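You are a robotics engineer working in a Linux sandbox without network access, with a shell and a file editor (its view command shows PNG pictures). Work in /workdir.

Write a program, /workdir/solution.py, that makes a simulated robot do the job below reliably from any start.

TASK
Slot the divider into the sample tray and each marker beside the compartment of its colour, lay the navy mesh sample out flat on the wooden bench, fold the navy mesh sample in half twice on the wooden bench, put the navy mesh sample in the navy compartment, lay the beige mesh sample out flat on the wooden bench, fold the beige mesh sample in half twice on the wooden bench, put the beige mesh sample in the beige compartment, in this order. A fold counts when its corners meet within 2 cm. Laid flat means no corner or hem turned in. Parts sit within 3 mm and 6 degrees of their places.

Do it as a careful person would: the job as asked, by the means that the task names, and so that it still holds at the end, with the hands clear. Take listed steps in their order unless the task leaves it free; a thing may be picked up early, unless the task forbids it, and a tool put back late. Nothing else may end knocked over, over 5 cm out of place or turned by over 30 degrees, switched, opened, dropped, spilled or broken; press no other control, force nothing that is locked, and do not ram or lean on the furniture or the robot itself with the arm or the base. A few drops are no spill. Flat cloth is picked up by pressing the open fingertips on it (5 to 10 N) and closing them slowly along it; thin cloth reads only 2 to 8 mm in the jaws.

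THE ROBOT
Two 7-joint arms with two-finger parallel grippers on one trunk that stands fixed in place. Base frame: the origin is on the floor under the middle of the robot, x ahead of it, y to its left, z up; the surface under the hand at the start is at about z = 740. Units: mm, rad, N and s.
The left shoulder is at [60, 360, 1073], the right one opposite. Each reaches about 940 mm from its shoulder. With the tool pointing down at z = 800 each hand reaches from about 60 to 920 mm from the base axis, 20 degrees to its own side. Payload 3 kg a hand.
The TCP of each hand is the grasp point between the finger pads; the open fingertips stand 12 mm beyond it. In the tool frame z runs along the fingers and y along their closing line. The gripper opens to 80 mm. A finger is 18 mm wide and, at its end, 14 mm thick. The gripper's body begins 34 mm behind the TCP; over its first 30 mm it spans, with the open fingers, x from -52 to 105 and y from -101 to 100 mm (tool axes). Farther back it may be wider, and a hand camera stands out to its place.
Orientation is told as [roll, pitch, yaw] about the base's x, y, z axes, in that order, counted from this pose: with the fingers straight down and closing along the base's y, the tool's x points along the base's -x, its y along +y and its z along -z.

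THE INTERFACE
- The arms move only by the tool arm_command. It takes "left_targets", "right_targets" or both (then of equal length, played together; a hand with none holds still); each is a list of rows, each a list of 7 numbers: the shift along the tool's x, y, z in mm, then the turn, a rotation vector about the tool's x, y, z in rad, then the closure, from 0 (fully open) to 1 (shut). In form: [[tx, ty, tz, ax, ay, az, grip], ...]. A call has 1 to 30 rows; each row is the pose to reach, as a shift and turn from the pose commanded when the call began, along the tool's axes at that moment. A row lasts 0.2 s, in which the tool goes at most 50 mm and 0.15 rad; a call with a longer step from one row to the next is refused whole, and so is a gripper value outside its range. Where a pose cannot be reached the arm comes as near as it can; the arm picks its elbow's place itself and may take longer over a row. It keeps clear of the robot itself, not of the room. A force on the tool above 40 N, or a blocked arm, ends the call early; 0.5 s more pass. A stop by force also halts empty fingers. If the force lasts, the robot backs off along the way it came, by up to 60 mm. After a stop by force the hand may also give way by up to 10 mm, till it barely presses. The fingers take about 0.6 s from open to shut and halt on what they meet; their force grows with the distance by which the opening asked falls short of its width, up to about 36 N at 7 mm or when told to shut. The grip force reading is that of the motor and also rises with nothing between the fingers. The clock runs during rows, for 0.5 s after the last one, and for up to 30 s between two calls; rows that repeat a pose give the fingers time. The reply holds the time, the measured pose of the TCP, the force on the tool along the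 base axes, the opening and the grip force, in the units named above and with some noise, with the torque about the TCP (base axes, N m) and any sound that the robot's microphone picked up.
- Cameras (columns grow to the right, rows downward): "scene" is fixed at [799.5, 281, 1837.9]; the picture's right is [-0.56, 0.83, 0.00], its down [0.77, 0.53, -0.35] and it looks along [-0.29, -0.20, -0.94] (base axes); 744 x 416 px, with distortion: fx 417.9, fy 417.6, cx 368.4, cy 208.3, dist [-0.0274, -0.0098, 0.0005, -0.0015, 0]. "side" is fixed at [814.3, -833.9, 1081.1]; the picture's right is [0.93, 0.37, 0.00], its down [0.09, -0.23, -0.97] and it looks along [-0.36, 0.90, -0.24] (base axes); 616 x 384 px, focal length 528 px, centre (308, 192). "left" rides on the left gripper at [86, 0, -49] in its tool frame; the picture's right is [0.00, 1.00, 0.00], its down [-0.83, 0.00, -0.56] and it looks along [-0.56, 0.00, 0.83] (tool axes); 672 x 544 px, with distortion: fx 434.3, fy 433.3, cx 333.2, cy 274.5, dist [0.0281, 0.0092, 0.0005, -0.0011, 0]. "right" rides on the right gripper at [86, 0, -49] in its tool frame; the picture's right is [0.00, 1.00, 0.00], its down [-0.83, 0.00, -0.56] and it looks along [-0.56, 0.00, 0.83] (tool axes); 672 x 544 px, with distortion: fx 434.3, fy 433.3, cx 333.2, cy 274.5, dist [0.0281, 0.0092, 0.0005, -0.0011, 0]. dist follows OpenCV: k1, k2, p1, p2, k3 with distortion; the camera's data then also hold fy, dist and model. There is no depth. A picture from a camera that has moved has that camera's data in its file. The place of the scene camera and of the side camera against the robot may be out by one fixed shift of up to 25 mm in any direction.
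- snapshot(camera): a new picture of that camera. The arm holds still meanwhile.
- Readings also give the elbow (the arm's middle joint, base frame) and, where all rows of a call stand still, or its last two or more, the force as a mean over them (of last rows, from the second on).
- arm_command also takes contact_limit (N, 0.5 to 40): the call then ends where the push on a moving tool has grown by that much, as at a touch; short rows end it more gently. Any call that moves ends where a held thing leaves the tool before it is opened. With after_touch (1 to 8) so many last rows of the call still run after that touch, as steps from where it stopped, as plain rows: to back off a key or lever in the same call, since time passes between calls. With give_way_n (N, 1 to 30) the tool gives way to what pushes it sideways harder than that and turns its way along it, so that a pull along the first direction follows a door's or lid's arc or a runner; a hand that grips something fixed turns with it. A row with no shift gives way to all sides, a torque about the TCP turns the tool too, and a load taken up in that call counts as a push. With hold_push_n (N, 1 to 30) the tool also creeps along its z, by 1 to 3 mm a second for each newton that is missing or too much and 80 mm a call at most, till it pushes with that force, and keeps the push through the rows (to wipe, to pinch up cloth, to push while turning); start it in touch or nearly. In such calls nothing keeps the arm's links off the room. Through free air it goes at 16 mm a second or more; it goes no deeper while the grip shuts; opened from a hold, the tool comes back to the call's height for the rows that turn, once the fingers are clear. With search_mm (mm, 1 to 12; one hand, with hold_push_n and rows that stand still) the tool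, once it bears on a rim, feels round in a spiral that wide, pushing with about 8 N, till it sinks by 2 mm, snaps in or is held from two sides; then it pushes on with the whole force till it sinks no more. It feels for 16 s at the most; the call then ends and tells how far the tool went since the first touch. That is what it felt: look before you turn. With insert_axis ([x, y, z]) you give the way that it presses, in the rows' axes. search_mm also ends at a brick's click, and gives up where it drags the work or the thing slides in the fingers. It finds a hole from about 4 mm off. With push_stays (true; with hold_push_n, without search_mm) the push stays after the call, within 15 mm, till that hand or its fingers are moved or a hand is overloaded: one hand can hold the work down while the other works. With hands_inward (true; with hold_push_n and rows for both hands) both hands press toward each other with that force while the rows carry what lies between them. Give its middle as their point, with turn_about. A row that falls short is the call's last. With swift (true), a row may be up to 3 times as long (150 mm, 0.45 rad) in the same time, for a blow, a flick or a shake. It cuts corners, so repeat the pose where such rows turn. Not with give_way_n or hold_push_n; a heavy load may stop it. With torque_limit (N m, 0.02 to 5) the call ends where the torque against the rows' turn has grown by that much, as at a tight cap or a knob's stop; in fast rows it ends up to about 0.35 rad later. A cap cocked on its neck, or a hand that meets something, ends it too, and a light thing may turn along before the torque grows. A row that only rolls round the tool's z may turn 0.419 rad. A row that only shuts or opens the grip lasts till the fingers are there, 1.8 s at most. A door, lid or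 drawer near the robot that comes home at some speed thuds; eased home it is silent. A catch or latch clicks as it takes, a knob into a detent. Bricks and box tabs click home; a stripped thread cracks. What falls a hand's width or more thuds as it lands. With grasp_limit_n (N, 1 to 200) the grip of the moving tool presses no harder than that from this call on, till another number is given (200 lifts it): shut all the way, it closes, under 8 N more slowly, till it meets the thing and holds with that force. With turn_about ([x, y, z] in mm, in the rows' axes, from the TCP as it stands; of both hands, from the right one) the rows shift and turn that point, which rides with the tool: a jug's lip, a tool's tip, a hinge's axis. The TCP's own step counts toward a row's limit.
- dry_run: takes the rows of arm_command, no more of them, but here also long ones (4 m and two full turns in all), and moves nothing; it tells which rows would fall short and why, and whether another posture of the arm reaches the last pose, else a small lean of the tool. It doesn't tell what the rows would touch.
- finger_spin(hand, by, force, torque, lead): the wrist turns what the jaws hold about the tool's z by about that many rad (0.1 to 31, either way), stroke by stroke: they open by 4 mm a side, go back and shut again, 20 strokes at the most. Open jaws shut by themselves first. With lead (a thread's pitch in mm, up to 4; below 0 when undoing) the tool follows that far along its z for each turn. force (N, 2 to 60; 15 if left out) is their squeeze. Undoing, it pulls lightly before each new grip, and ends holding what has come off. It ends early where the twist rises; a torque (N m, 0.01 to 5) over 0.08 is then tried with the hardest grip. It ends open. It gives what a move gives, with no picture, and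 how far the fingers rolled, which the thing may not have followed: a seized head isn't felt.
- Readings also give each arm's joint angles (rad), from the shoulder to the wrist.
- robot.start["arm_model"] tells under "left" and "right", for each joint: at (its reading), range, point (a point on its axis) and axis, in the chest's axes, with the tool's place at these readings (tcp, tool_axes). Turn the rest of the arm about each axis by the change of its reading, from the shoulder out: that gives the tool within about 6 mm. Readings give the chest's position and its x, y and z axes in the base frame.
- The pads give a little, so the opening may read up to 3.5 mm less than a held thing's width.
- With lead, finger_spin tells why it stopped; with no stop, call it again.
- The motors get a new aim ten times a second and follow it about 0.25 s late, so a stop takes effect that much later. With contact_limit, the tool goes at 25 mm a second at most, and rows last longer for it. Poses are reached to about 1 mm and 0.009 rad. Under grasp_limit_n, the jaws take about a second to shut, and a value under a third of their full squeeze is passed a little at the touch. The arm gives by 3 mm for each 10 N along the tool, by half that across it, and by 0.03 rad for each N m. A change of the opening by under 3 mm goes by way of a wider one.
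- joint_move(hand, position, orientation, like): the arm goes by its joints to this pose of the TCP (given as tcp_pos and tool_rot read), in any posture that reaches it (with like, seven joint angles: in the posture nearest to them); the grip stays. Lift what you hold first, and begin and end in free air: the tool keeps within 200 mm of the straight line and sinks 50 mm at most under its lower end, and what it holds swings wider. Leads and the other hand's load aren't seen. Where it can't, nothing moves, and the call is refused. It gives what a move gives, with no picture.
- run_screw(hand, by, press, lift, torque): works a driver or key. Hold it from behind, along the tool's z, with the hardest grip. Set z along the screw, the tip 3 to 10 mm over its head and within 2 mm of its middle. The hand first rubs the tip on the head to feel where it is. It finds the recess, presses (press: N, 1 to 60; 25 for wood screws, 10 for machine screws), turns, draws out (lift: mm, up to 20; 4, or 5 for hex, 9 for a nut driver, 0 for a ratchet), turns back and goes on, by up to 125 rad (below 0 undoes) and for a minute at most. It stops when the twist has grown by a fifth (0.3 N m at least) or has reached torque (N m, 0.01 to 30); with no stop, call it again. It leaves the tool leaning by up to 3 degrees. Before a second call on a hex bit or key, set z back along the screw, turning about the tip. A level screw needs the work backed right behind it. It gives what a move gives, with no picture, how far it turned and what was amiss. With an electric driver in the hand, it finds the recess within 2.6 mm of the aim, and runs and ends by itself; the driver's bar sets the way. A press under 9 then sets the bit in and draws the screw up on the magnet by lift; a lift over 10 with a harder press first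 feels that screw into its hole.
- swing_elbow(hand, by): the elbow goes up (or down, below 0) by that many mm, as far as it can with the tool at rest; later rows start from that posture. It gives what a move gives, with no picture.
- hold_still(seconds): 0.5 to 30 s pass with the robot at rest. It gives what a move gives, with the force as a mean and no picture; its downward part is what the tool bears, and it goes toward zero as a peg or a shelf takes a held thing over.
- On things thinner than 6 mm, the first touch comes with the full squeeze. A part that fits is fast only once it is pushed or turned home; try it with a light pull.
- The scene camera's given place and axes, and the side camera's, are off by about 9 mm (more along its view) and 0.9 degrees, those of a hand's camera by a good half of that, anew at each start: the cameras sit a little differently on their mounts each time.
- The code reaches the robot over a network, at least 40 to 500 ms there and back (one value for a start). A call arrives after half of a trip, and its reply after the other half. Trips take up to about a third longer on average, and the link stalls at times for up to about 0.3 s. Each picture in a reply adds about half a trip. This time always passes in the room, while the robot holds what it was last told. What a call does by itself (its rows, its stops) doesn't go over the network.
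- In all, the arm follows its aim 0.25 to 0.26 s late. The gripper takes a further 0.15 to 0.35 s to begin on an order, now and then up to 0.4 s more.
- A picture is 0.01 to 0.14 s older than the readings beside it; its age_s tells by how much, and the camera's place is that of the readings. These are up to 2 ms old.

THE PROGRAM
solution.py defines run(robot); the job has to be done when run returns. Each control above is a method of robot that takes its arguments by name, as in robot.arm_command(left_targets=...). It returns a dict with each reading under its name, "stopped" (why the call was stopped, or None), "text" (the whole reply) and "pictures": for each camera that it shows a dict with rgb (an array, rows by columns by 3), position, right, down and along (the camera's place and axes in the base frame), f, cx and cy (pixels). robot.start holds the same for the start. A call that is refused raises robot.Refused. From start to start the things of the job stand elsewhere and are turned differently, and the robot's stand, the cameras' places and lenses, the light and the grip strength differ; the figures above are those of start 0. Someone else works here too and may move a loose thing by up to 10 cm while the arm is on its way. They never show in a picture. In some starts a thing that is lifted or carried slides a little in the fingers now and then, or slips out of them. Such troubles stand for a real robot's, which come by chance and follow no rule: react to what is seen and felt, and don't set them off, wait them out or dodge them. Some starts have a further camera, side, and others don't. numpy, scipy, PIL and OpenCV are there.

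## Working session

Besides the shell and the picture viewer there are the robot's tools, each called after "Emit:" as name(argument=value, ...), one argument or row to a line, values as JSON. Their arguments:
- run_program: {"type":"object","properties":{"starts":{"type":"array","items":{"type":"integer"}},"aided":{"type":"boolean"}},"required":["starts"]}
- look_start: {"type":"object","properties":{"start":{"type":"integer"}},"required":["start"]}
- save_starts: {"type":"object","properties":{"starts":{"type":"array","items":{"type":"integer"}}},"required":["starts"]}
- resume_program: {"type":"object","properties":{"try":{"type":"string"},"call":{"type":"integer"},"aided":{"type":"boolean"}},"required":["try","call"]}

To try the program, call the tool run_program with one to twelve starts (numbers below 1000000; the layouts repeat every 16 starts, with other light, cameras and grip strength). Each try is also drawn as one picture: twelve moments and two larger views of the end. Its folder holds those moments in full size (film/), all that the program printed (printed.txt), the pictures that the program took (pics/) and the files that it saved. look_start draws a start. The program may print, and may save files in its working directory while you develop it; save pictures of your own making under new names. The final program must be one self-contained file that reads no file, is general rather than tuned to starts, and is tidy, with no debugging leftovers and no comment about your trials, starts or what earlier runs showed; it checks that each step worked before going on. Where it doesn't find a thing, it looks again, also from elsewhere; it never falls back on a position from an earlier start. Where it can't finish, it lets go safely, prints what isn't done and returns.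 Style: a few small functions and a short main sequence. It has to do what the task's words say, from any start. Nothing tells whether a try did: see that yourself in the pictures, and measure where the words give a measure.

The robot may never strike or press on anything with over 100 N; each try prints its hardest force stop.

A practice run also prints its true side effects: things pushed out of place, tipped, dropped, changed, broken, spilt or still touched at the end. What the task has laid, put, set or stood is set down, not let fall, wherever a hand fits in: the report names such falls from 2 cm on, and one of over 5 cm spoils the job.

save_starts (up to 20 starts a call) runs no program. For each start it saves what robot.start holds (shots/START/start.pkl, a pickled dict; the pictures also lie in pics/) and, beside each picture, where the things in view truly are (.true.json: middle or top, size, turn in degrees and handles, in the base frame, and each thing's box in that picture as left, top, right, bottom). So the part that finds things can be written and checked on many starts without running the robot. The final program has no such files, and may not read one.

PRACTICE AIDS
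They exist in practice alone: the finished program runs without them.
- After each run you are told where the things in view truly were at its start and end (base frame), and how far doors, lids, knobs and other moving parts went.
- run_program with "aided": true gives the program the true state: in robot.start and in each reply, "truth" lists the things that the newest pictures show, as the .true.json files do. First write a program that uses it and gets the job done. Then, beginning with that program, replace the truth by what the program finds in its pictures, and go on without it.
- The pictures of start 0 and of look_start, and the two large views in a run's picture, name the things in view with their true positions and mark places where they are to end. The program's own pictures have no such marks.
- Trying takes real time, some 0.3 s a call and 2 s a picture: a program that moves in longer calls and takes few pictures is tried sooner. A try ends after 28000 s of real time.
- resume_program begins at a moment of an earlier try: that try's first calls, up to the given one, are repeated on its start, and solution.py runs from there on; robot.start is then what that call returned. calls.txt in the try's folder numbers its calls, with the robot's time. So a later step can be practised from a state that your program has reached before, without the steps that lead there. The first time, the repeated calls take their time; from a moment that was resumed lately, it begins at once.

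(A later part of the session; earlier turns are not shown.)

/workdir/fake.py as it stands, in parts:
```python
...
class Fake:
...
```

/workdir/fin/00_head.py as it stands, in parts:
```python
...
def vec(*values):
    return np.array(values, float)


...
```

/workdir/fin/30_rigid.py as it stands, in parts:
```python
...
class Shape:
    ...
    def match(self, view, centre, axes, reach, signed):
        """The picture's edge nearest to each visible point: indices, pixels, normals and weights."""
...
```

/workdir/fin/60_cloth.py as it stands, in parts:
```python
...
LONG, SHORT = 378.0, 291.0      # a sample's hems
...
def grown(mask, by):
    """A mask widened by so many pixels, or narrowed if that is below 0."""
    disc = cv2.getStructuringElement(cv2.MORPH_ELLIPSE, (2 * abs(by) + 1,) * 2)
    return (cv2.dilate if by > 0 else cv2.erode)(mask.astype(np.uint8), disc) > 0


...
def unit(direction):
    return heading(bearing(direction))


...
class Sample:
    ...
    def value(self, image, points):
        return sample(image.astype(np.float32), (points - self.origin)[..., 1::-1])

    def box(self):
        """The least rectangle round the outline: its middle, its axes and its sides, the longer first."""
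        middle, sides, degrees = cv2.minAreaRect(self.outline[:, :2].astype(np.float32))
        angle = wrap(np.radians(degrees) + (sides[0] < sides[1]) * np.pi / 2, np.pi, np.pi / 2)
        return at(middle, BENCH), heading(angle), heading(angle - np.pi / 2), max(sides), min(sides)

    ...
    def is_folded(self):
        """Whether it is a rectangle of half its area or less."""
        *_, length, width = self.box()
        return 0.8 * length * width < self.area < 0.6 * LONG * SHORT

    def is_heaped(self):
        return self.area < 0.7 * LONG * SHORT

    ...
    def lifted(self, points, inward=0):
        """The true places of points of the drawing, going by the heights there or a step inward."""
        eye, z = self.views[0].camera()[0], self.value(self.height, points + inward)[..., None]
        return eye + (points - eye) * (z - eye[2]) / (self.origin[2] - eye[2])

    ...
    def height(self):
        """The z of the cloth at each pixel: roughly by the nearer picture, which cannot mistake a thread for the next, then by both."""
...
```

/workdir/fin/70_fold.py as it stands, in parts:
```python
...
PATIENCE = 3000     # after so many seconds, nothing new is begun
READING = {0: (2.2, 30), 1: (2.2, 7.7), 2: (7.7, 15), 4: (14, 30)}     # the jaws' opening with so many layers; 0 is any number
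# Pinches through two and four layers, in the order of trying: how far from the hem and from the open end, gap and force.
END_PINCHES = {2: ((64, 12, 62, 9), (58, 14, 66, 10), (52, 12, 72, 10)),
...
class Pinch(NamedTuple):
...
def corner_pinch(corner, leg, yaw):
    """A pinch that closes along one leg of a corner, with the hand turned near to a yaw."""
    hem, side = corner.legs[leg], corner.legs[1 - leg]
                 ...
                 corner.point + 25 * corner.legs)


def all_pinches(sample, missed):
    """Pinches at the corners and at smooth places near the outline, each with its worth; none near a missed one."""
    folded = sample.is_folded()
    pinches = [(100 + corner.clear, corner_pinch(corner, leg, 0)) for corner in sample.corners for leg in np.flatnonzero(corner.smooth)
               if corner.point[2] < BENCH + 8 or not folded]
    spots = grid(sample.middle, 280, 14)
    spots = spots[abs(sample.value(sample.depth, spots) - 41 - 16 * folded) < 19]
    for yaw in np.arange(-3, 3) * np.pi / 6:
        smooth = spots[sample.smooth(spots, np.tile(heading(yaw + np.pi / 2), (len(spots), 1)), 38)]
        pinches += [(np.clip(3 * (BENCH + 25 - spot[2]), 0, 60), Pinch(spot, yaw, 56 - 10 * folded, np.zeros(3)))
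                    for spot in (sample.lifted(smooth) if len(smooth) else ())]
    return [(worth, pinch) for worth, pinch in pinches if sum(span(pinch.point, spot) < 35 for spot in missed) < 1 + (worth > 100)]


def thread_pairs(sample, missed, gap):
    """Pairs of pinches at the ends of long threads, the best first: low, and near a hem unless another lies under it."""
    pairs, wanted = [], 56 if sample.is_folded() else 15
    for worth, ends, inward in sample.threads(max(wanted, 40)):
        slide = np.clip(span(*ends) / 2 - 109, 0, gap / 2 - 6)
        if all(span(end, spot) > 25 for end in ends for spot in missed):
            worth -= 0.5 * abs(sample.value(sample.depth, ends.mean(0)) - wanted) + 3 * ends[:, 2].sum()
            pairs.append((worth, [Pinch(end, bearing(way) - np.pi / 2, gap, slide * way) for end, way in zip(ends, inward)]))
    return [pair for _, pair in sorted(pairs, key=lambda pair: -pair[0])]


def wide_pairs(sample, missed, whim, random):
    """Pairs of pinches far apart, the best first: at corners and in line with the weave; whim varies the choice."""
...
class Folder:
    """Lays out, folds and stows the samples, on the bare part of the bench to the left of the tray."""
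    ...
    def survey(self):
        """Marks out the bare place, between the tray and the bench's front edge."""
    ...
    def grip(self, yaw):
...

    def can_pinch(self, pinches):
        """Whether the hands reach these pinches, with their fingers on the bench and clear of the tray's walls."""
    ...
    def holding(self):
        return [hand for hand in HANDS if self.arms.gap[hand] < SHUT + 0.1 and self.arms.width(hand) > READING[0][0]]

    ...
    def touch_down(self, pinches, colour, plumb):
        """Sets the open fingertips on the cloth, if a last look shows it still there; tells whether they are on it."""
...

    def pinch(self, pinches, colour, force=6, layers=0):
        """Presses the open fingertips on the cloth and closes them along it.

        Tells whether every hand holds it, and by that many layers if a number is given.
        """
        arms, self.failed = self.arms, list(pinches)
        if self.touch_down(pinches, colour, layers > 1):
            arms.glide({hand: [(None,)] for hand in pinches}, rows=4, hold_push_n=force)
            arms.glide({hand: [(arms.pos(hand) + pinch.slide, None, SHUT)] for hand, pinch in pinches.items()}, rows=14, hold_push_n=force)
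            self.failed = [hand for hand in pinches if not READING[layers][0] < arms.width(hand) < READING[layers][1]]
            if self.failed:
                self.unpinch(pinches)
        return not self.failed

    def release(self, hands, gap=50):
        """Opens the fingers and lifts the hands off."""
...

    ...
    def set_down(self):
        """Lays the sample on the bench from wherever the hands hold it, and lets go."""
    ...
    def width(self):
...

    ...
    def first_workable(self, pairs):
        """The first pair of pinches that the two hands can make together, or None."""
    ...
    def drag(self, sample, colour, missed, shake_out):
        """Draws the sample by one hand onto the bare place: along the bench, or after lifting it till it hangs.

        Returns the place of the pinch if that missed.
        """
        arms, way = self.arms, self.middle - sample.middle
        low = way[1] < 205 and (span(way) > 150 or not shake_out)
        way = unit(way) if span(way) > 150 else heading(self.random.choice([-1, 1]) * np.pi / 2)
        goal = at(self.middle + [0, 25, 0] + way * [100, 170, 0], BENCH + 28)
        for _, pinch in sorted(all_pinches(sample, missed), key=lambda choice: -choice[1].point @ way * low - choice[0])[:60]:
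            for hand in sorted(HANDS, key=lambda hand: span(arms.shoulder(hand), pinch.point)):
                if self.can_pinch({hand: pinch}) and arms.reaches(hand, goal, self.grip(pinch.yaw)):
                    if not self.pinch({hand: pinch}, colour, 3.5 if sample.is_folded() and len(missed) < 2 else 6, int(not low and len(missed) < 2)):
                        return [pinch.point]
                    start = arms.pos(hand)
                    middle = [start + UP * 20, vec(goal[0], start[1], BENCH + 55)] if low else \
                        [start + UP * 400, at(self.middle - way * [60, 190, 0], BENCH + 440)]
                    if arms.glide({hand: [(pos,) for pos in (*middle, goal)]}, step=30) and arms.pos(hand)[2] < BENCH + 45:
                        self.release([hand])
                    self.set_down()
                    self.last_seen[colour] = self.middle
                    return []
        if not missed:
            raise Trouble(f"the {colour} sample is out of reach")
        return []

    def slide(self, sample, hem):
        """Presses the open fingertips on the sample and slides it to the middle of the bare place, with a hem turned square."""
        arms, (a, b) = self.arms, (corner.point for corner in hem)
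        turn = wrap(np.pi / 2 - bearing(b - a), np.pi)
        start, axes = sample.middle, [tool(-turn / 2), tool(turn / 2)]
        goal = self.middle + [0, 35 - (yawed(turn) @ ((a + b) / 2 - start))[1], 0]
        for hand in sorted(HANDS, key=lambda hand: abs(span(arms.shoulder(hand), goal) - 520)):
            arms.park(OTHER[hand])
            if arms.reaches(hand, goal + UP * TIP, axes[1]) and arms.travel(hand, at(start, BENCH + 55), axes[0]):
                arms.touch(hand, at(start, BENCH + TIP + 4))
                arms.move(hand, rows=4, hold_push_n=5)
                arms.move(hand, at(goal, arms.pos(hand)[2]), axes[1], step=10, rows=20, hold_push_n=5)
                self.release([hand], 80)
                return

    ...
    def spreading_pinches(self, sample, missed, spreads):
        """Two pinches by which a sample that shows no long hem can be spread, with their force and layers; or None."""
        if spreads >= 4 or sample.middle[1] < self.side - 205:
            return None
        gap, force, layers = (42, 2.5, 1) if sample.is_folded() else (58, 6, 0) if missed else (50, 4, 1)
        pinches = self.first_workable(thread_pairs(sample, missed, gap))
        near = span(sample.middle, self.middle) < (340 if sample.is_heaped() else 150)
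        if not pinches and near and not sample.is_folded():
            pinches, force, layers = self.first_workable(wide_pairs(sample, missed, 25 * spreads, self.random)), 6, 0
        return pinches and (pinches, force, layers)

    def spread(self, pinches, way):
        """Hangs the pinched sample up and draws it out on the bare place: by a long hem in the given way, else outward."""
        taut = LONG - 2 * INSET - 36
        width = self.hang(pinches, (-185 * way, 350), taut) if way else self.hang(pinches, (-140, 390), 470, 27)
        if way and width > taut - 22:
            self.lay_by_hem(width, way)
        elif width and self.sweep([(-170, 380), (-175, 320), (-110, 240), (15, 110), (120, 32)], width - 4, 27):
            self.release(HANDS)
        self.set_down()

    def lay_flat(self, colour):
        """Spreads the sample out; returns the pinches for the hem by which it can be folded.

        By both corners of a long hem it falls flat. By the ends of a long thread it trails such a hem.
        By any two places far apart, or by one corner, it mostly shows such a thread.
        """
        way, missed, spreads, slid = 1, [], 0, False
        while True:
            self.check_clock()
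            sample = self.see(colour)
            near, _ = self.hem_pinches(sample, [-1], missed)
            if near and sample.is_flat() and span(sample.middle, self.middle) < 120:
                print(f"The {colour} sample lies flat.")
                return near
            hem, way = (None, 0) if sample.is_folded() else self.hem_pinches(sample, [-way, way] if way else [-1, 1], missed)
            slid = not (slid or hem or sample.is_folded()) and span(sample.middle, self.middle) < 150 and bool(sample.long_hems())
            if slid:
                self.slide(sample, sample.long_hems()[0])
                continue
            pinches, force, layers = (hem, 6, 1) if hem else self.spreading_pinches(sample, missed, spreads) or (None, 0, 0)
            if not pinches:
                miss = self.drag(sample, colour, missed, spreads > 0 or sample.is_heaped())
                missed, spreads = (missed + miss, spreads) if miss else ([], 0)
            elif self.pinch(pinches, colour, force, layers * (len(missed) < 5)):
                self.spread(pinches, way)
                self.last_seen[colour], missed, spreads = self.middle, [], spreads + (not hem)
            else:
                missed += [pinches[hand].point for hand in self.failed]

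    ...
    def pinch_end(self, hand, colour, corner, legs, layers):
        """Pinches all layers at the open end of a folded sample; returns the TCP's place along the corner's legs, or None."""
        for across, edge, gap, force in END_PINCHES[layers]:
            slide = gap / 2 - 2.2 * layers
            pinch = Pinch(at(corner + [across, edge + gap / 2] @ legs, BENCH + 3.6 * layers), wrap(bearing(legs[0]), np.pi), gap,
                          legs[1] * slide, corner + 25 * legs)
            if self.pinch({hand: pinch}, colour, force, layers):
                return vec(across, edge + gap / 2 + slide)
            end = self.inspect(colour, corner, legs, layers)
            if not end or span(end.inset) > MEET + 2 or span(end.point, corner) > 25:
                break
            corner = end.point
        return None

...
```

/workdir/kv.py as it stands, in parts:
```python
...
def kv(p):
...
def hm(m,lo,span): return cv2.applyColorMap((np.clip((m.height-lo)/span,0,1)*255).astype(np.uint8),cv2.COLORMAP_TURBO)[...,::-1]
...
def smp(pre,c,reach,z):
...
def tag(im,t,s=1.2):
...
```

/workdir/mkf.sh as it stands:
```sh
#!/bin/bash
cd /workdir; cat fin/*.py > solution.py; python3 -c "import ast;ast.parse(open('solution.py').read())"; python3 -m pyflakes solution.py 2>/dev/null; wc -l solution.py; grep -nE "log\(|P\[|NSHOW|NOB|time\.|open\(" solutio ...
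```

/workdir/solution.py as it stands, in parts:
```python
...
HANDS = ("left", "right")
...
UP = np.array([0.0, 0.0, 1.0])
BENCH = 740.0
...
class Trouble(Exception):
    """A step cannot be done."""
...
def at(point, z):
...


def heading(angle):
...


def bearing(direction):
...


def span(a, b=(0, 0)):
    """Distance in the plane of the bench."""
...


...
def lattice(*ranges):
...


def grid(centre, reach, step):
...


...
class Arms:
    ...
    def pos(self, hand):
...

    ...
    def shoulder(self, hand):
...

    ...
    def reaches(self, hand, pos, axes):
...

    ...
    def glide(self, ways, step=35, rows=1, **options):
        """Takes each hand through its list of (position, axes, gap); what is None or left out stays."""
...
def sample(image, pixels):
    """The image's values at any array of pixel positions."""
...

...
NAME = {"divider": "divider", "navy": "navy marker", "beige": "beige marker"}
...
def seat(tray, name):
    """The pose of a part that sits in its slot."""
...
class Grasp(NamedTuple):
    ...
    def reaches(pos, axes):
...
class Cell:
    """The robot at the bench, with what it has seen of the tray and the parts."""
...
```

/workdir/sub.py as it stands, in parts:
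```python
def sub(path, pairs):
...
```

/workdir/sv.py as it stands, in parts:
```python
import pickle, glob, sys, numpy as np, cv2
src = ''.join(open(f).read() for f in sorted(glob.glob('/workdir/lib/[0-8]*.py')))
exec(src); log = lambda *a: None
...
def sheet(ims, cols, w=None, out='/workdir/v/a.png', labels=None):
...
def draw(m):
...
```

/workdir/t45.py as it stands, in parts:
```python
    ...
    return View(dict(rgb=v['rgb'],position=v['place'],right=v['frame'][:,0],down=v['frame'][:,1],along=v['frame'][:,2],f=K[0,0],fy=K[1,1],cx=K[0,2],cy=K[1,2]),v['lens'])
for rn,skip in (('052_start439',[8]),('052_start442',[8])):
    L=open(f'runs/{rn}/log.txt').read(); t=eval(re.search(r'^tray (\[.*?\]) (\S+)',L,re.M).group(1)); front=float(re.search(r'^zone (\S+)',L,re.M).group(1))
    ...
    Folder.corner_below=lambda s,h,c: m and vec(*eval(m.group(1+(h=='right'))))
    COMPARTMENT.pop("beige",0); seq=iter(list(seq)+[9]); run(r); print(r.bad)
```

```bash
cd /workdir && sed -i -e "s/,('052_start442',\[8\]))/,)/" -e 's/COMPARTMENT.pop("beige",0);/COMPARTMENT["navy"]=COMPARTMENT.pop("beige");/' t45.py; python3 t45.py | tail -6; cat > t47.py <<'E'
import glob,re,collections
R=[]
for d in sorted(glob.glob('runs/04[6-9]_*')+glob.glob('runs/05*')):
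    try: L=[l.strip() for l in open(d+'/log.txt') if not l.startswith('  #')]
    except: continue
    cur=None; see=None
    for l in L:
        if l.startswith('see '):
            see=l
        if l.startswith(('lay ','FLAT')):
            k=l.split()[1] if l[0]=='l' else 'FLAT'
            if cur: cur['next']=k; cur['narea']=int(see.split()[3]); R.append(cur)
            cur=dict(run=d[5:8]+'/'+d[14:],s=see.split()[1],kind=k,area=int(see.split()[3]),corners=0) if k!='FLAT' else None
        elif cur and l.startswith('still'): cur['corners']+=1
        elif cur and l.startswith('pinched'):
            m=re.match(r'pinched (\[.*?\]) (\[\[.*\]\])',l); cur['w']=eval(m.group(1)); cur['z']=[int(p[2]-752) for p in eval(m.group(2))]
        elif cur and l.startswith('taut'): cur['taut']=[int(float(x)) for x in l.split()[2:4]]
        elif cur and l.startswith('drag'): cur['low']=l.split()[2]
for kind in ('wide','thread'):
    X=[r for r in R if r['kind']==kind]; ok=[r for r in X if 'taut' in r]
    print(kind,len(X),len(ok))
    for name,f in (('corners',lambda r:r['corners']),('double',lambda r:sum(w>6.5 for w in r['w'])),('taut',lambda r:r['taut'][1]//30*30),('gain',lambda r:min(3,(r['taut'][1]-r['taut'][0]+5)//30)),('first',lambda r:r['s']=='s01'),('zmax',lambda r:min(9,max(r['z']))//2*2),('area',lambda r:r['area']//15000*15)):
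        G=collections.defaultdict(list)
        for r in ok:
            if r['s']!='s01' or name=='first': G[f(r)].append(r)
        print(' ',name,'  '.join('%s: n%d H%d T%d a%d'%(k,len(v),sum(r['next'] in('hem','FLAT','slide') for r in v),sum(r['next']=='thread' for r in v),sum(r['narea'] for r in v)/len(v)/1000) for k,v in sorted(G.items())))
X=[r for r in R if r['kind']=='drag' and r.get('low')=='False' and 2.2<r.get('w',[0])[0]]
print([(r['corners'],r['w'][0],r['next'],r['narea']//1000) for r in X])
print([(r['run'],r['corners'],r['taut'],r['next'][0],r['narea']//1000) for r in R if r['s']=='s01' and 'taut' in r and r['run']>'051'])
E
python3 t47.py
```

```text
 scan 7 230The navy sample in 4 layers: corners 7 mm apart, hump 6 mm.
 scan 9 330 scan 10 230The navy sample in 4 layers: corners 8 mm apart, hump 2 mm.
Done: lay out, fold and stow the navy sample.
 scan 9 330Done: check that the samples are still in their compartments.
Done: check that the parts are still in their slots.
[]
wide 169 131
  corners 0: n18 H2 T3 a53  1: n33 H7 T8 a63  2: n32 H10 T11 a78
  double 0: n33 H11 T9 a80  1: n34 H8 T9 a61  2: n16 H0 T4 a50
  taut 210: n3 H0 T1 a63  240: n15 H2 T1 a61  270: n16 H3 T2 a69  300: n22 H5 T8 a67  330: n6 H5 T1 a90  360: n7 H1 T2 a58  390: n7 H2 T3 a63  420: n1 H1 T0 a65  450: n6 H0 T4 a65
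  gain 0: n32 H7 T6 a73  1: n22 H9 T4 a68  2: n11 H2 T4 a53  3: n18 H1 T8 a61
  first False: n83 H19 T22 a67  True: n48 H23 T22 a69
  zmax 2: n3 H1 T0 a109  4: n15 H6 T4 a82  6: n34 H10 T8 a66  8: n31 H2 T10 a56
  area 30: n22 H1 T7 a51  45: n27 H5 T6 a67  60: n25 H8 T7 a74  75: n7 H4 T2 a73  90: n1 H1 T0 a112  105: n1 H0 T0 a113
thread 162 85
  corners 0: n85 H54 T14 a83
  double 0: n59 H39 T13 a85  1: n16 H12 T1 a87  2: n10 H3 T0 a61
  taut 180: n1 H0 T1 a102  210: n29 H13 T5 a81  240: n45 H33 T7 a82  270: n8 H8 T0 a96  420: n2 H0 T1 a66
  gain 0: n76 H49 T13 a83  1: n7 H5 T0 a88  3: n2 H0 T1 a66
  first False: n85 H54 T14 a83
  zmax 2: n1 H1 T0 a83  4: n16 H9 T3 a91  6: n54 H35 T10 a80  8: n14 H9 T1 a85
  area 30: n1 H1 T0 a110  45: n42 H27 T9 a76  60: n26 H19 T2 a90  75: n4 H2 T0 a75  90: n3 H0 T1 a78  105: n9 H5 T2 a95
[(0, 9.0, 'drag', 29), (0, 4.5, 'wide', 38), (1, 5.4, 'wide', 49), (0, 4.5, 'wide', 49), (0, 4.9, 'thread', 50), (1, 5.5, 'wide', 44), (1, 5.0, 'thread', 63), (1, 4.7, 'wide', 57), (0, 9.9, 'drag', 29), (0, 8.8, 'drag', 29), (0, 4.2, 'drag', 34), (0, 8.4, 'drag', 35), (0, 3.8, 'wide', 70), (0, 7.8, 'drag', 40), (1, 8.9, 'wide', 48), (0, 2.3, 'drag', 33), (1, 4.0, 'drag', 29), (1, 7.8, 'drag', 29), (1, 4.5, 'thread', 83), (1, 4.5, 'wide', 40), (1, 9.2, 'drag', 38), (0, 6.8, 'thread', 58), (0, 11.7, 'drag', 29), (0, 14.4, 'drag', 29), (0, 15.7, 'drag', 23), (0, 11.8, 'drag', 28), (0, 4.5, 'thread', 67), (0, 7.9, 'drag', 30), (0, 4.2, 'wide', 40), (0, 6.2, 'drag', 42), (1, 8.8, 'wide', 42), (0, 10.5, 'drag', 30), (0, 12.9, 'drag', 30), (0, 5.1, 'thread', 56), (1, 9.8, 'thread', 50), (1, 4.3, 'wide', 53), (0, 10.0, 'drag', 31), (0, 4.5, 'wide', 46), (0, 4.4, 'drag', 37), (1, 9.0, 'drag', 35), (1, 4.8, 'wide', 50), (1, 4.3, 'wide', 44), (1, 7.7, 'drag', 81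), (1, 6.9, 'thread', 59), (1, 4.0, 'thread', 72), (1, 4.3, 'wide', 62), (1, 4.4, 'thread', 57), (0, 4.8, 'wide', 43), (1, 5.1, 'wide', 49), (1, 12.1, 'drag', 32), (1, 8.1, 'wide', 40), (0, 12.3, 'drag', 32), (1, 10.3, 'wide', 31), (1, 7.8, 'drag', 60), (0, 3.2, 'wide', 39), (0, 5.5, 'wide', 43), (1, 4.6, 'wide', 58), (1, 5.2, 'wide', 74)]
[('051/336', 1, [242, 351], 't', 68), ('051/337', 1, [220, 359], 't', 66), ('051/338', 1, [223, 353], 't', 65), ('051/339', 1, [241, 365], 'h', 69), ('051/340', 1, [218, 359], 't', 67), ('051/341', 1, [222, 366], 't', 66), ('051/342', 1, [222, 366], 't', 65), ('051/343', 1, [230, 366], 'h', 71), ('051/344', 1, [230, 333], 't', 56), ('051/345', 1, [222, 365], 't', 67), ('051/346', 1, [242, 378], 'h', 71), ('051/347', 1, [242, 373], 'h', 68), ('052/403', 1, [222, 355], 't', 65), ('052/407', 1, [243, 374], 't', 66), ('052/410', 1, [242, 370], 't', 66), ('052/411', 1, [234, 355], 'h', 68), ('052/419', 1, [228, 367], 'h', 70), ('052/423', 1, [222, 362], 't', 68), ('052/426', 1, [243, 374], 'h', 70), ('052/427', 1, [222, 362], 't', 64), ('052/435', 1, [230, 331], 'w', 52), ('052/439', 1, [223, 364], 't', 67), ('052/442', 1, [220, 364], 't', 66), ('052/443', 1, [241, 372], 'h', 69)]
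```

```bash
cd /workdir && sed -i "s/cur\['w'\]=eval(m.group(1));/cur['w']=eval(m.group(1)); cur['f']=l.split()[-2:];/" t47.py && cat >> t47.py <<'E'
print('---')
for f in (['2.5','1'],['2.5','0'],['4','1'],['6','0']):
    X=[r for r in R if r['kind']=='thread' and r.get('f')==f]
    print(f,len(X),'held',sum('taut' in r for r in X),collections.Counter(r['next'] for r in X if 'taut' in r), 'missed',sum(min(r['w'])<2.2 for r in X),'double',sum(max(r['w'])>7.7 for r in X))
    if f[0]=='2.5': print([(r['run'],r['w'],r['next'],r['narea']//1000) for r in X])
print([(r['w'],r['next'][0],r['narea']//1000) for r in R if r['kind']=='thread' and 'taut' in r and max(r['w'])>6.5])
print([(r['f'][0],r['w'][0]) for r in R if r['kind']=='drag' and r['area']<32000 and 'w' in r])
E
python3 t47.py | sed -n '/^---/,$p'
```

```text
---
['2.5', '1'] 38 held 30 Counter({'hem': 19, 'thread': 6, 'wide': 3, 'FLAT': 1, 'drag': 1}) missed 6 double 2
[('048/324', [5.0, 5.0], 'hem', 75), ('048/324', [4.4, 4.1], 'hem', 78), ('048/324', [0.0, 4.1], 'thread', 56), ('048/324', [4.1, 5.2], 'hem', 66), ('048/324', [4.3, 5.2], 'hem', 74), ('048/326', [4.7, 9.2], 'wide', 59), ('048/327', [4.1, 4.5], 'hem', 78), ('048/327', [3.5, 5.1], 'hem', 111), ('048/327', [5.0, 0.0], 'thread', 56), ('048/327', [4.3, 4.6], 'hem', 86), ('048/327', [2.9, 4.5], 'hem', 76), ('048/328', [4.3, 4.3], 'hem', 74), ('048/328', [4.0, 7.1], 'wide', 66), ('048/328', [4.9, 4.3], 'hem', 76), ('048/329', [4.6, 5.6], 'thread', 65), ('048/329', [4.7, 3.9], 'hem', 86), ('048/329', [4.5, 4.9], 'hem', 84), ('048/330', [0.0, 5.4], 'thread', 57), ('048/330', [4.9, 5.0], 'hem', 66), ('048/331', [4.5, 4.9], 'hem', 78), ('048/332', [4.5, 4.6], 'hem', 77), ('048/332', [6.5, 4.3], 'thread', 55), ('048/332', [3.8, 4.1], 'wide', 59), ('048/332', [4.4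, 5.5], 'thread', 65), ('048/332', [2.8, 4.4], 'thread', 68), ('048/332', [5.1, 4.3], 'thread', 58), ('048/332', [3.6, 4.1], 'wide', 64), ('048/333', [4.5, 0.0], 'thread', 57), ('048/333', [4.6, 4.3], 'hem', 79), ('048/333', [4.0, 0.0], 'thread', 57), ('048/333', [4.5, 4.2], 'hem', 84), ('048/333', [4.9, 4.8], 'hem', 82), ('048/335', [4.4, 4.3], 'thread', 60), ('048/335', [4.2, 5.1], 'FLAT', 111), ('048/335', [0.1, 4.6], 'thread', 51), ('048/335', [4.3, 8.0], 'thread', 51), ('048/335', [2.6, 5.7], 'drag', 37), ('051/345', [4.4, 4.5], 'hem', 69)]
['2.5', '0'] 0 held 0 Counter() missed 0 double 0
[]
['4', '1'] 111 held 42 Counter({'hem': 17, 'FLAT': 11, 'thread': 8, 'wide': 3, 'drag': 3}) missed 24 double 50
['6', '0'] 13 held 13 Counter({'wide': 6, 'hem': 5, 'FLAT': 1, 'drag': 1}) missed 0 double 11
[([4.8, 6.6], 'h', 82), ([7.0, 4.2], 't', 58), ([6.7, 4.3], 'h', 88), ([4.1, 7.4], 'h', 81), ([4.3, 6.8], 'w', 62), ([6.8, 4.3], 'h', 77), ([6.1, 7.1], 'h', 78), ([7.1, 4.7], 'F', 111), ([4.0, 7.1], 'w', 66), ([4.3, 6.9], 'F', 111), ([7.1, 5.5], 'F', 111), ([5.5, 10.6], 'h', 83), ([7.9, 8.5], 'w', 47), ([8.1, 3.9], 'F', 112), ([6.6, 4.3], 'h', 98), ([7.8, 7.8], 'w', 51), ([7.5, 8.0], 'h', 79), ([5.9, 6.9], 'd', 80), ([11.0, 7.2], 'h', 86), ([11.7, 12.2], 'w', 75), ([9.5, 9.7], 'w', 59), ([8.8, 8.2], 'w', 42), ([6.9, 11.2], 'h', 76), ([8.7, 11.8], 'w', 47), ([7.0, 7.4], 'w', 52), ([7.6, 4.5], 'h', 98)]
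[('5', 9.0), ('5', 4.5), ('5', 4.5), ('5', 4.9), ('5', 9.9), ('5', 8.8), ('5', 4.2), ('5', 7.8), ('5', 4.5), ('5', 11.7), ('5', 14.4), ('5', 15.7), ('5', 8.0), ('5', 11.8), ('5', 4.5), ('5', 7.9), ('5', 4.2), ('5', 6.2), ('5', 10.5), ('5', 12.9), ('5', 10.0), ('5', 4.5), ('3.5', 4.4), ('6', 4.8), ('3.5', 0.1), ('3.5', 0.1), ('6', 12.3), ('3.5', 5.5)]
```

```bash
cd /workdir && cat >> t47.py <<'E'
print('===')
X=[r for r in R if r['kind']=='thread' and r.get('f')==['4','1'] and 'taut' not in r]
print([(r['w'],r['z']) for r in X])
print([(r['w'],r['z'],r['corners']) for r in R if r['kind']=='wide' and 'w' in r and 'taut' not in r])
E
python3 t47.py | sed -n '/^===/,$p'; cat > t48.py <<'E'
exec(open('/workdir/kv.py').read())
ims=[]
for k,n in ((403,2),(403,4),(403,11),(407,2),(407,3),(427,3),(427,5),(427,8),(442,2),(439,2)):
    s=smp(f'runs/052_start{k}/s{n:02d}','navy',330,743); low=np.percentile(s.height[grown(s.mask,-12)],3); print(k,n,round(low-740,1),end='; ')
    ims.append(tag(hm(s,740,20)*s.mask[...,None],f'{k}:{n}')[110:560,30:630])
sheet(ims,5,380)
E
python3 t48.py
```

```text
===
[([7.7, 4.4], [10, 7]), ([6.5, 8.6], [8, 6]), ([8.5, 8.0], [10, 7]), ([11.4, 8.2], [8, 7]), ([6.5, 7.9], [9, 7]), ([8.2, 8.4], [7, 7]), ([8.8, 9.0], [6, 6]), ([4.1, 8.5], [6, 7]), ([7.9, 4.3], [7, 7]), ([5.2, 0.1], [3, 6]), ([8.8, 5.1], [7, 7]), ([8.8, 4.4], [7, 8]), ([7.0, 8.6], [8, 8]), ([8.4, 4.2], [8, 8]), ([4.1, 10.6], [8, 7]), ([8.0, 8.3], [8, 8]), ([9.7, 4.6], [8, 7]), ([9.4, 5.0], [7, 7]), ([8.7, 8.3], [7, 7]), ([9.4, 9.0], [7, 8]), ([0.0, 4.3], [4, 6]), ([8.0, 4.3], [7, 4]), ([8.4, 8.9], [8, 8]), ([5.6, 8.8], [8, 8]), ([7.8, 6.0], [8, 8]), ([8.0, 8.2], [8, 8]), ([6.3, 8.2], [8, 10]), ([5.7, 8.8], [8, 8]), ([8.1, 8.5], [8, 8]), ([8.2, 7.6], [7, 8]), ([0.0, 8.4], [7, 7]), ([0.1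, 12.5], [4, 10]), ([0.1, 8.0], [8, 8]), ([3.8, 4.3], [8, 8]), ([9.0, 10.2], [8, 9]), ([0.1, 7.2], [8, 8]), ([3.5, 8.1], [10, 7]), ([4.5, 8.7], [4, 4]), ([7.5, 10.0], [6, 7]), ([12.1, 12.7], [6, 6]), ([0.0, 7.5], [5, 7]), ([0.0, 8.6], [6, 7]), ([0.1, 3.7], [6, 7]), ([0.0, 6.7], [6, 9]), ([0.0, 10.1], [6, 7]), ([4.6, 10.2], [4, 6]), ([7.8, 0.0], [8, 4]), ([0.1, 4.2], [6, 7]), ([0.1, 4.4], [6, 6]), ([0.0, 4.4], [6, 7]), ([8.7, 4.6], [6, 7]), ([0.0, 0.1], [7, 11]), ([0.0, 4.7], [7, 7]), ([8.7, 4.6], [7, 4]), ([4.0, 8.1], [4, 7]), ([8.0, 4.8], [6, 6]), ([0.0, 8.4], [6, 9]), ([4.7, 7.7], [4, 7]), ([7.2, 8.0], [8, 9]), ([9.0, 0.3], [9, 10]), ([8.3, 4.5], [7, 4]), ([6.3, 8.8], [9, 6]), ([0.0, 6.8], [6, 7]), ([9.0, 18.4], [7, 7]), ([7.5, 0.0], [4, 6]), ([0.0, 6.8], [8, 8]), ([0.0, 4.6], [6, 6]), ([0.0, 5.3], [6, 6]), ([6.6, 7.8], [7, 7])]
[([12.7, 0.0], [8, 4], 0), ([0.1, 5.0], [5, 8], 1), ([4.7, 0.0], [6, 12], 1), ([0.1, 7.5], [12, 6], 1), ([0.0, 4.6], [8, 5], 2), ([4.5, 0.0], [4, 6], 2), ([4.4, 2.0], [3, 9], 1), ([4.4, 0.1], [3, 6], 2), ([0.0, 9.2], [4, 6], 2), ([0.0, 9.1], [9, 6], 1), ([0.0, 4.4], [9, 4], 2), ([0.0, 4.9], [5, 6], 1), ([0.0, 8.8], [6, 6], 2), ([0.0, 9.4], [5, 6], 2), ([1.1, 9.8], [6, 6], 1), ([0.0, 10.4], [5, 6], 1), ([0.0, 4.6], [5, 7], 1), ([2.2, 7.8], [4, 4], 2), ([0.0, 6.0], [7, 6], 1), ([0.0, 0.9], [7, 6], 1), ([0.0, 3.6], [7, 9], 1), ([9.2, 0.2], [12, 6], 0), ([2.5, 0.0], [6, 12], 1), ([5.5, 0.0], [3, 6], 1), ([0.0, 5.2], [4, 6], 1), ([12.4, 0.0], [12, 4], 1), ([11.3, 0.1], [6, 5], 2), ([0.0, 6.0], [9, 7], 1), ([0.0, 6.7], [9, 7], 1), ([0.0, 3.5], [9, 7], 1), ([0.0, 3.4], [9, 7], 1), ([0.0, 7.8], [9, 5], 2), ([4.5, 1.5], [5, 12], 1), ([4.2, 0.1], [3, 6], 1), ([1.1, 7.0], [7, 7], 2), ([0.1, 4.2], [8, 7], 2)]
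403 2 3.4; 403 4 3.1; 403 11 4.2; 407 2 3.6; 407 3 4.0; 427 3 2.2; 427 5 4.8; 427 8 1.0; 442 2 1.9; 439 2 2.4; 
```

View /workdir/v/a.png

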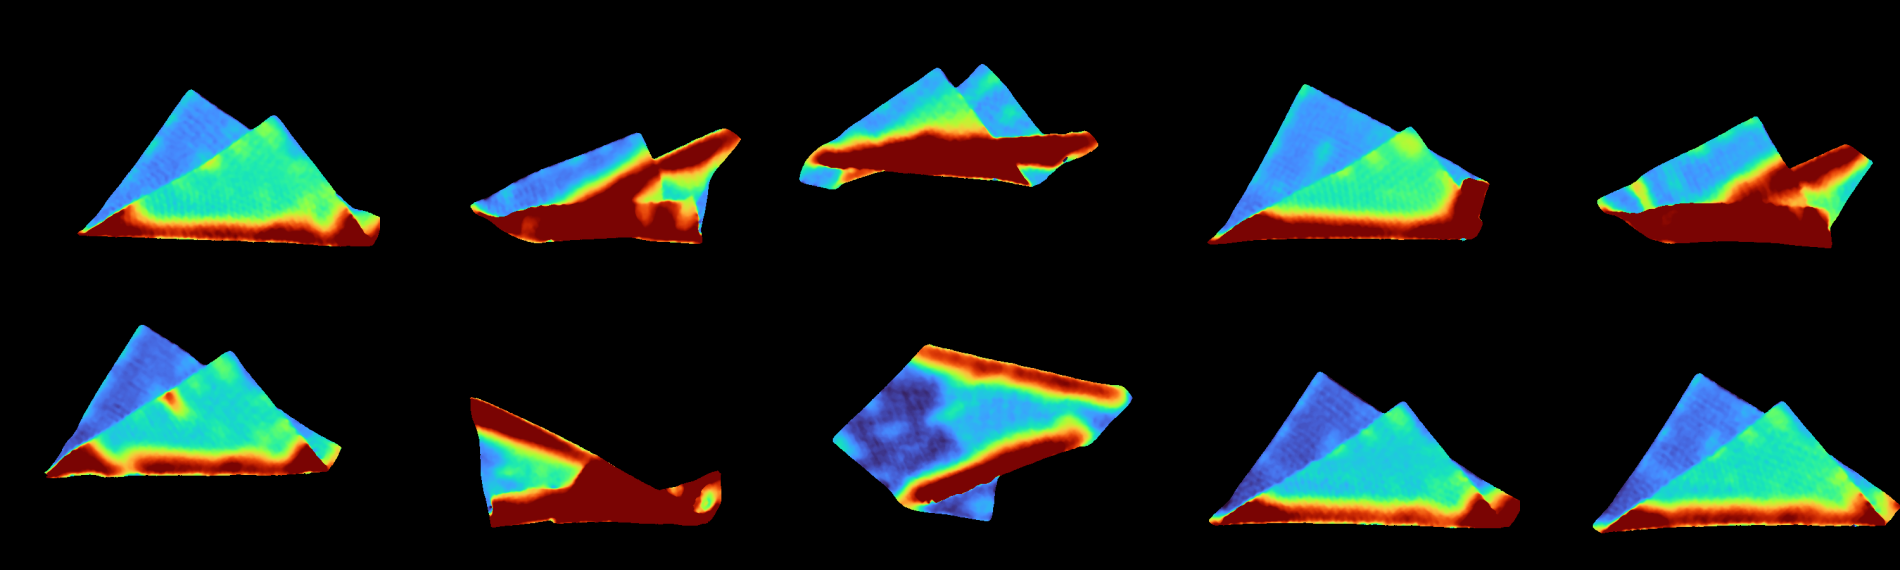

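```bash
cd /workdir && cat > t49.py <<'E'
exec(open('/workdir/kv.py').read())
s=smp('runs/052_start439/s01','navy',330,743); b=s.box()[0]
a=draw(s); h=(hm(s,740,40)*s.mask[...,None]).astype(np.uint8).copy()
for d in sorted(glob.glob('runs/04[6-9]_*')+glob.glob('runs/05*')):
    try: L=[l.strip() for l in open(d+'/log.txt') if not l.startswith('  #')]
    except: continue
    S=[l for l in L if l.startswith('see ')]; lay=[l for l in L if l.startswith(('lay ','FLAT'))]; p=[l for l in L if l.startswith('pinched')]
    if len(lay)<2 or 'wide' not in lay[0]: continue
    mid=vec(*eval(re.search(r'\[.*?\]',S[0]).group(0)),0); m=re.match(r'pinched (\[.*?\]) (\[\[.*\]\])',p[0]); pts=np.array(eval(m.group(2)))-mid
    print(d[-3:],S[0].split()[9],pts[0][:2],m.group(1),lay[1][4:5],end=' | ')
    for q in pts:
        q=q+b-s.origin
        for im in (a,h): cv2.circle(im,(int(q[1]),int(q[0])),2,(255,255,255) if 'hem' in lay[1] else (255,0,255),-1)
ims=[a[170:490,170:490],h[170:490,170:490]]+[cv2.imread(f'runs/052_start{k}/s02.jpg')[80:560,80:640,::-1] for k in (426,439)]
sheet(ims,4,470)
E
python3 t49.py
```

```text
312 128.7 [ 42. 105.] [6.7, 4.9] h | 313 128.7 [ 42. 103.] [5.1, 4.6] h | 314 129.0 [ 43. 103.] [6.1, 4.2] h | 315 128.8 [ 43. 103.] [5.4, 4.4] h | 316 128.6 [-38.  92.] [7.9, 4.2] h | 317 128.3 [-39.  93.] [4.4, 4.3] h | 318 128.9 [-23. 105.] [8.2, 6.1] h | 319 128.7 [-39.  92.] [6.1, 5.0] h | 320 128.4 [41. 93.] [6.6, 4.5] h | 321 128.7 [-36.  91.] [8.1, 4.9]   | 322 128.5 [31. 95.] [5.9, 6.9] t | 323 128.5 [-39.  92.] [4.7, 6.5] h | 324 128.5 [43. 79.] [5.6, 4.1] t | 325 129.0 [30. 93.] [4.8, 5.2] t | 326 128.5 [46. 82.] [5.2, 4.9] t | 327 128.4 [45. 81.] [5.0, 4.5] t | 328 128.9 [-23.  92.] [8.2, 4.3] h | 329 128.8 [-24.  93.] [8.5, 5.1] h | 330 128.5 [-25.  93.] [8.5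, 6.4] h | 331 128.5 [44. 82.] [4.9, 4.6] t | 332 129.0 [-25.  92.] [8.0, 4.2] w | 333 128.7 [ 42. 103.] [7.7, 4.6] h | 334 128.5 [45. 80.] [6.8, 4.5] t | 335 128.7 [30. 95.] [5.1, 4.2] w | 336 128.5 [ 29. 105.] [6.3, 5.5] t | 337 128.6 [44. 79.] [4.9, 4.5] t | 338 128.5 [45. 81.] [4.7, 4.7] t | 339 128.6 [ 45. 104.] [6.2, 6.3] h | 340 128.4 [43. 79.] [4.8, 4.7] t | 341 128.7 [43. 80.] [6.2, 5.0] t | 342 128.6 [45. 80.] [4.3, 4.3] t | 343 128.4 [44. 91.] [5.6, 4.5] h | 344 128.5 [30. 93.] [4.5, 4.3] t | 345 128.7 [44. 81.] [5.7, 4.6] t | 346 128.8 [ 43. 103.] [6.3, 4.4] h | 347 128.7 [ 42. 102.] [6.7, 4.6] h | 403 128.4 [46. 82.] [5.0, 3.8] t | 407 128.4 [ 43. 104.] [8.9, 6.6] t | 410 128.6 [ 42. 103.] [8.2, 5.2] t | 411 128.7 [29. 95.] [6.2, 4.7] h | 419 128.6 [43. 91.] [8.5, 4.1] h | 423 128.5 [43. 80.] [4.7, 4.3] t | 426 129.3 [ 42. 104.] [8.0, 4.6] h | 427 128.6 [44. 82.] [4.7, 6.7] t | 435 128.5 [33. 95.] [5.3, 6.2] w | 439 128.6 [45. 81.] [7.3, 4.4] t | 442 128.4 [45. 80.] [4.8, 5.4] t | 443 128.6 [ 42. 102.] [4.8, 4.9] h | 
```

View /workdir/v/a.png

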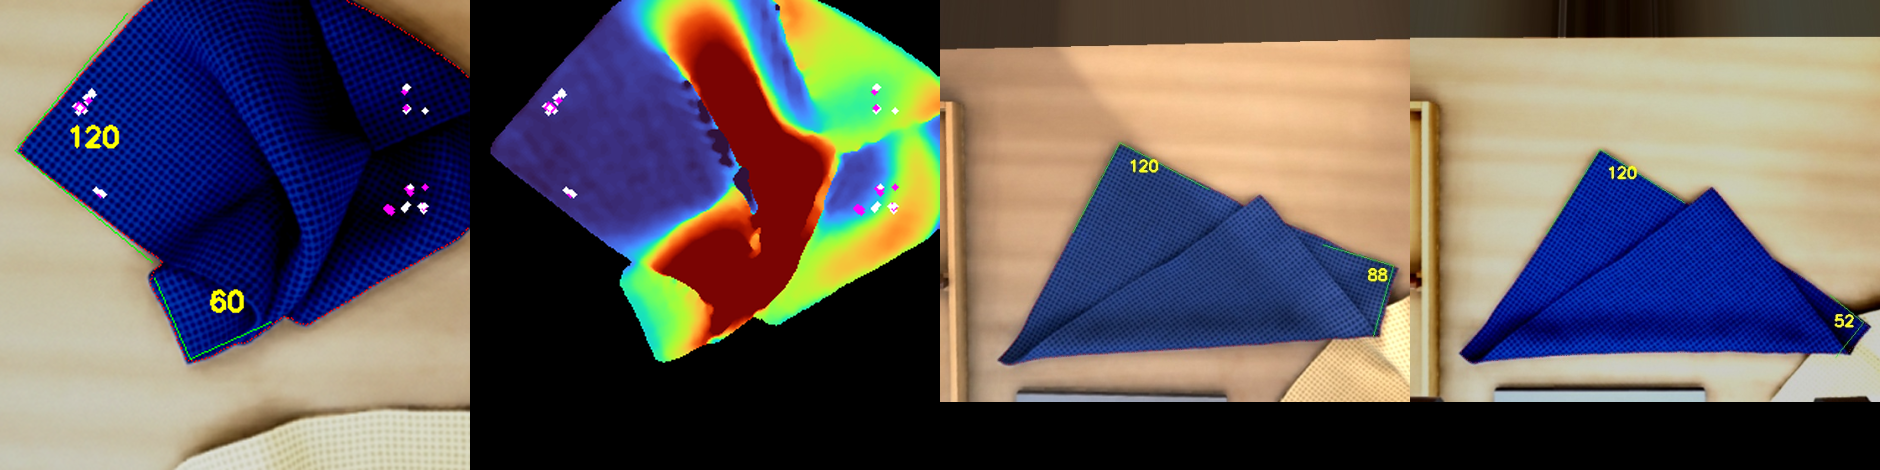

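```bash
cd /workdir && python3 - <<'E'
from sub import sub
sub('fin/60_cloth.py',[("    def is_heaped(",None,'''    def is_stack(self):
        return self.is_folded() and self.area < 0.33 * LONG * SHORT

    def is_heaped(''')])
sub('fin/70_fold.py',[
("READING = {0:","# Pinches through",'''# The least and the most that the jaws read when they hold any cloth, one layer, one or two, and all of two or four.
ANY, SINGLE, FEW, ALL_OF = (2.2, 30), (2.2, 7), (2.2, 11), {2: (7.7, 15), 4: (14, 30)}
'''),
("def all_pinches(","def thread_pairs(",'''def top_pinch(stack):
    """A pinch at the right end of a twice folded sample, where it is open; by its top layers there it hangs as a strip."""
    middle, along, across, length, _ = stack.box()
    return Pinch(middle + along * (62 - length / 2) + across * 12 + UP * 17, bearing(across), 52, along * 20)


def all_pinches(sample, missed):
    """Pinches at the corners and at smooth places near the outline, each with its worth; none near a missed one."""
    folded, pinches = sample.is_folded(), [(300, top_pinch(sample))] * int(sample.is_stack())
    for corner in sample.corners:
        for leg in np.flatnonzero(corner.smooth & (corner.point[2] < BENCH + 8 or not folded)):
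            heights = sample.value(sample.height, corner.point + lattice(np.arange(12, 70, 6), [17]) @ corner.legs[[leg, 1 - leg]])
            pinches.append((110 + corner.clear - 6 * min(np.ptp(heights), 15), corner_pinch(corner, leg, 0)))
    spots = grid(sample.middle, 280, 14)
    spots = spots[abs(sample.value(sample.depth, spots) - 41 - 16 * folded) < 19]
    for yaw in np.arange(-3, 3) * np.pi / 6:
        smooth = spots[sample.smooth(spots, np.tile(heading(yaw + np.pi / 2), (len(spots), 1)), 38)]
        pinches += [(np.clip(BENCH + 55 - spot[2], 0, 50), Pinch(spot, yaw, 56 - 10 * folded, np.zeros(3)))
                    for spot in (sample.lifted(smooth) if len(smooth) else ())]
    return [(worth, pinch) for worth, pinch in pinches if sum(span(pinch.point, spot) < 35 for spot in missed) < 1 + (worth > 170)]


'''),
("def pinch(self, pinches, colour, force=6, layers=0):",None,"def pinch(self, pinches, colour, force=6, reading=ANY):"),
("Tells whether every hand holds it, and by that many layers if a number is given.",None,"Tells whether every hand holds it, and by no more layers than the reading allows."),
("self.touch_down(pinches, colour, layers > 1)",None,"self.touch_down(pinches, colour, reading in ALL_OF.values())"),
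("            self.failed = [hand for hand in pinches if not READING","            if self.failed:",'''            too_thick = np.mean([arms.width(hand) for hand in pinches]) > reading[1]
            self.failed = [hand for hand in pinches if too_thick or arms.width(hand) <= reading[0]]
'''),
("READING[0][0]",None,"ANY[0]"),
("        arms, way = self.arms, self.middle - sample.middle","    def slide(",'''        arms, way = self.arms, self.middle - sample.middle
        low = way[1] < 205 and (span(way) > 150 or not shake_out) and not sample.is_stack()
        way = unit(way) if span(way) > 150 else heading(self.random.choice([-1, 1]) * np.pi / 2)
        force, reading = (6, ANY) if len(missed) > 1 else (3.5 if sample.is_folded() else 6, ANY if low else SINGLE)
        if sample.is_stack():
            way, force, reading = vec(0, -1, 0), (5, 4, 7)[len(missed) % 3], FEW
        goal = at(self.middle + [0, 25, 0] + way * [100, 170, 0], BENCH + 28)
        for _, pinch in sorted(all_pinches(sample, missed), key=lambda choice: -choice[1].point @ way * low - choice[0])[:60]:
            for hand in sorted(HANDS, key=lambda hand: span(arms.shoulder(hand), pinch.point)):
                if self.can_pinch({hand: pinch}) and arms.reaches(hand, goal, self.grip(pinch.yaw)):
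                    if not self.pinch({hand: pinch}, colour, force, reading):
                        return [pinch.point]
                    start = arms.pos(hand)
                    middle = [start + UP * 20, vec(goal[0], start[1], BENCH + 55)] if low else \\
                        [start + UP * 400, at(self.middle - way * [60, 190, 0], BENCH + 440)]
                    if arms.glide({hand: [(pos,) for pos in (*middle, goal)]}, step=30) and arms.pos(hand)[2] < BENCH + 45:
                        self.release([hand])
                    self.set_down()
                    self.last_seen[colour] = self.middle
                    return []
        if not missed:
            raise Trouble(f"the {colour} sample is out of reach")
        return []

'''),
("with their force and layers; or None",None,"with their force and reading; or None"),
("        gap, force, layers = (42, 2.5, 1)","    def spread(",'''        gap, force = (42, 2.5) if sample.is_folded() else (52, 4.5) if missed and len(self.failed) == 1 else (46, 3.2)
        pinches = self.first_workable(thread_pairs(sample, missed, gap))
        if pinches:
            return pinches, force, SINGLE
        if span(sample.middle, self.middle) < (340 if sample.is_heaped() else 150) and not sample.is_folded():
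            pinches = self.first_workable(wide_pairs(sample, missed, 25 * spreads, self.random))
        return pinches and (pinches, 6, ANY)

'''),
("pinches, force, layers = (hem, 6, 1) if hem else self.spreading_pinches(sample, missed, spreads) or (None, 0, 0)",None,
 "pinches, force, reading = (hem, 6, SINGLE) if hem else self.spreading_pinches(sample, missed, spreads) or [None] * 3"),
("force, layers * (len(missed) < 5)):",None,"force, reading if len(missed) < 5 else ANY):"),
("colour, force, layers):\n                return vec(across",None,"colour, force, ALL_OF[layers]):\n                return vec(across"),
])
E
./mkf.sh; grep -n "READING" solution.py; sed -i "s#/workdir/lib/\[0-8\]#/workdir/fin/[0-8]#" sv.py; cat > t50.py <<'E'
exec(open('/workdir/kv.py').read()); from fake import Fake
def folder(rn):
    L=open(f'{rn}/log.txt').read(); t=eval(re.search(r'^tray (\[.*?\]) (\S+)',L,re.M).group(1)); front=float(re.search(r'^zone (\S+)',L,re.M).group(1))
    r=Fake(globals(),3,4.5); ce=Cell(r); ce.tray=(vec(*t),np.eye(3)); ce.parts={n:seat(ce.tray,n) for n in NAME}
    Folder.find_front=lambda s,b:front; f=Folder(ce); f.survey(); f.still_there=lambda *a:True
    return r,f
if __name__=='__main__':
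  for rn in sorted(glob.glob('runs/05[12]*'))[int(sys.argv[1])::2]:
    r,f=folder(rn); s=smp(rn+'/s01','navy',330,743); p=f.spreading_pinches(s,[],0)[0]
    print(rn[-3:],[((q.point+q.slide-s.box()[0])[:2].round().tolist(),round(float(q.yaw),1)) for q in p.values()])
E
python3 t50.py 0 & python3 t50.py 1; wait
```

```text
1926 solution.py
337 [([28.0, 104.0], -1.6), ([-26.0, -130.0], 0.9)]
339 [([42.0, 103.0], 0.5), ([-26.0, -130.0], 0.9)]
341 [([42.0, 103.0], 0.5), ([-26.0, -131.0], 0.9)]
343 [([43.0, 92.0], 0.5), ([-26.0, -131.0], 0.9)]
345 [([29.0, 104.0], -1.6), ([-27.0, -130.0], 0.9)]
347 [([42.0, 103.0], 0.5), ([-26.0, -130.0], 0.9)]
407 [([42.0, 104.0], -2.1), ([-26.0, -130.0], 0.9)]
411 [([30.0, 94.0], 0.5), ([-26.0, -131.0], 0.9)]
423 [([15.0, 118.0], -2.1), ([-26.0, -131.0], 0.9)]
427 [([42.0, 103.0], -2.1), ([-26.0, -131.0], 0.9)]
439 [([42.0, 104.0], -2.1), ([-26.0, -131.0], 0.9)]
443 [([41.0, 103.0], -2.1), ([-26.0, -131.0], 0.9)]
336 [([42.0, 104.0], -2.1), ([-27.0, -131.0], 0.9)]
338 [([42.0, 103.0], -2.1), ([-26.0, -131.0], 0.9)]
340 [([42.0, 104.0], -2.1), ([-26.0, -130.0], 0.9)]
342 [([42.0, 103.0], 0.5), ([-26.0, -131.0], 0.9)]
344 [([30.0, 94.0], -0.0), ([-26.0, -130.0], 0.9)]
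346 [([42.0, 102.0], 0.5), ([-26.0, -130.0], 0.9)]
403 [([42.0, 104.0], 0.5), ([-27.0, -130.0], 0.9)]
410 [([42.0, 103.0], 0.5), ([-26.0, -130.0], 0.9)]
419 [([42.0, 103.0], -2.1), ([-26.0, -129.0], 0.9)]
426 [([29.0, 104.0], -1.6), ([-24.0, -131.0], 0.9)]
435 [([30.0, 93.0], 0.0), ([-26.0, -131.0], 0.9)]
442 [([41.0, 104.0], 0.5), ([-27.0, -130.0], 0.9)]
```

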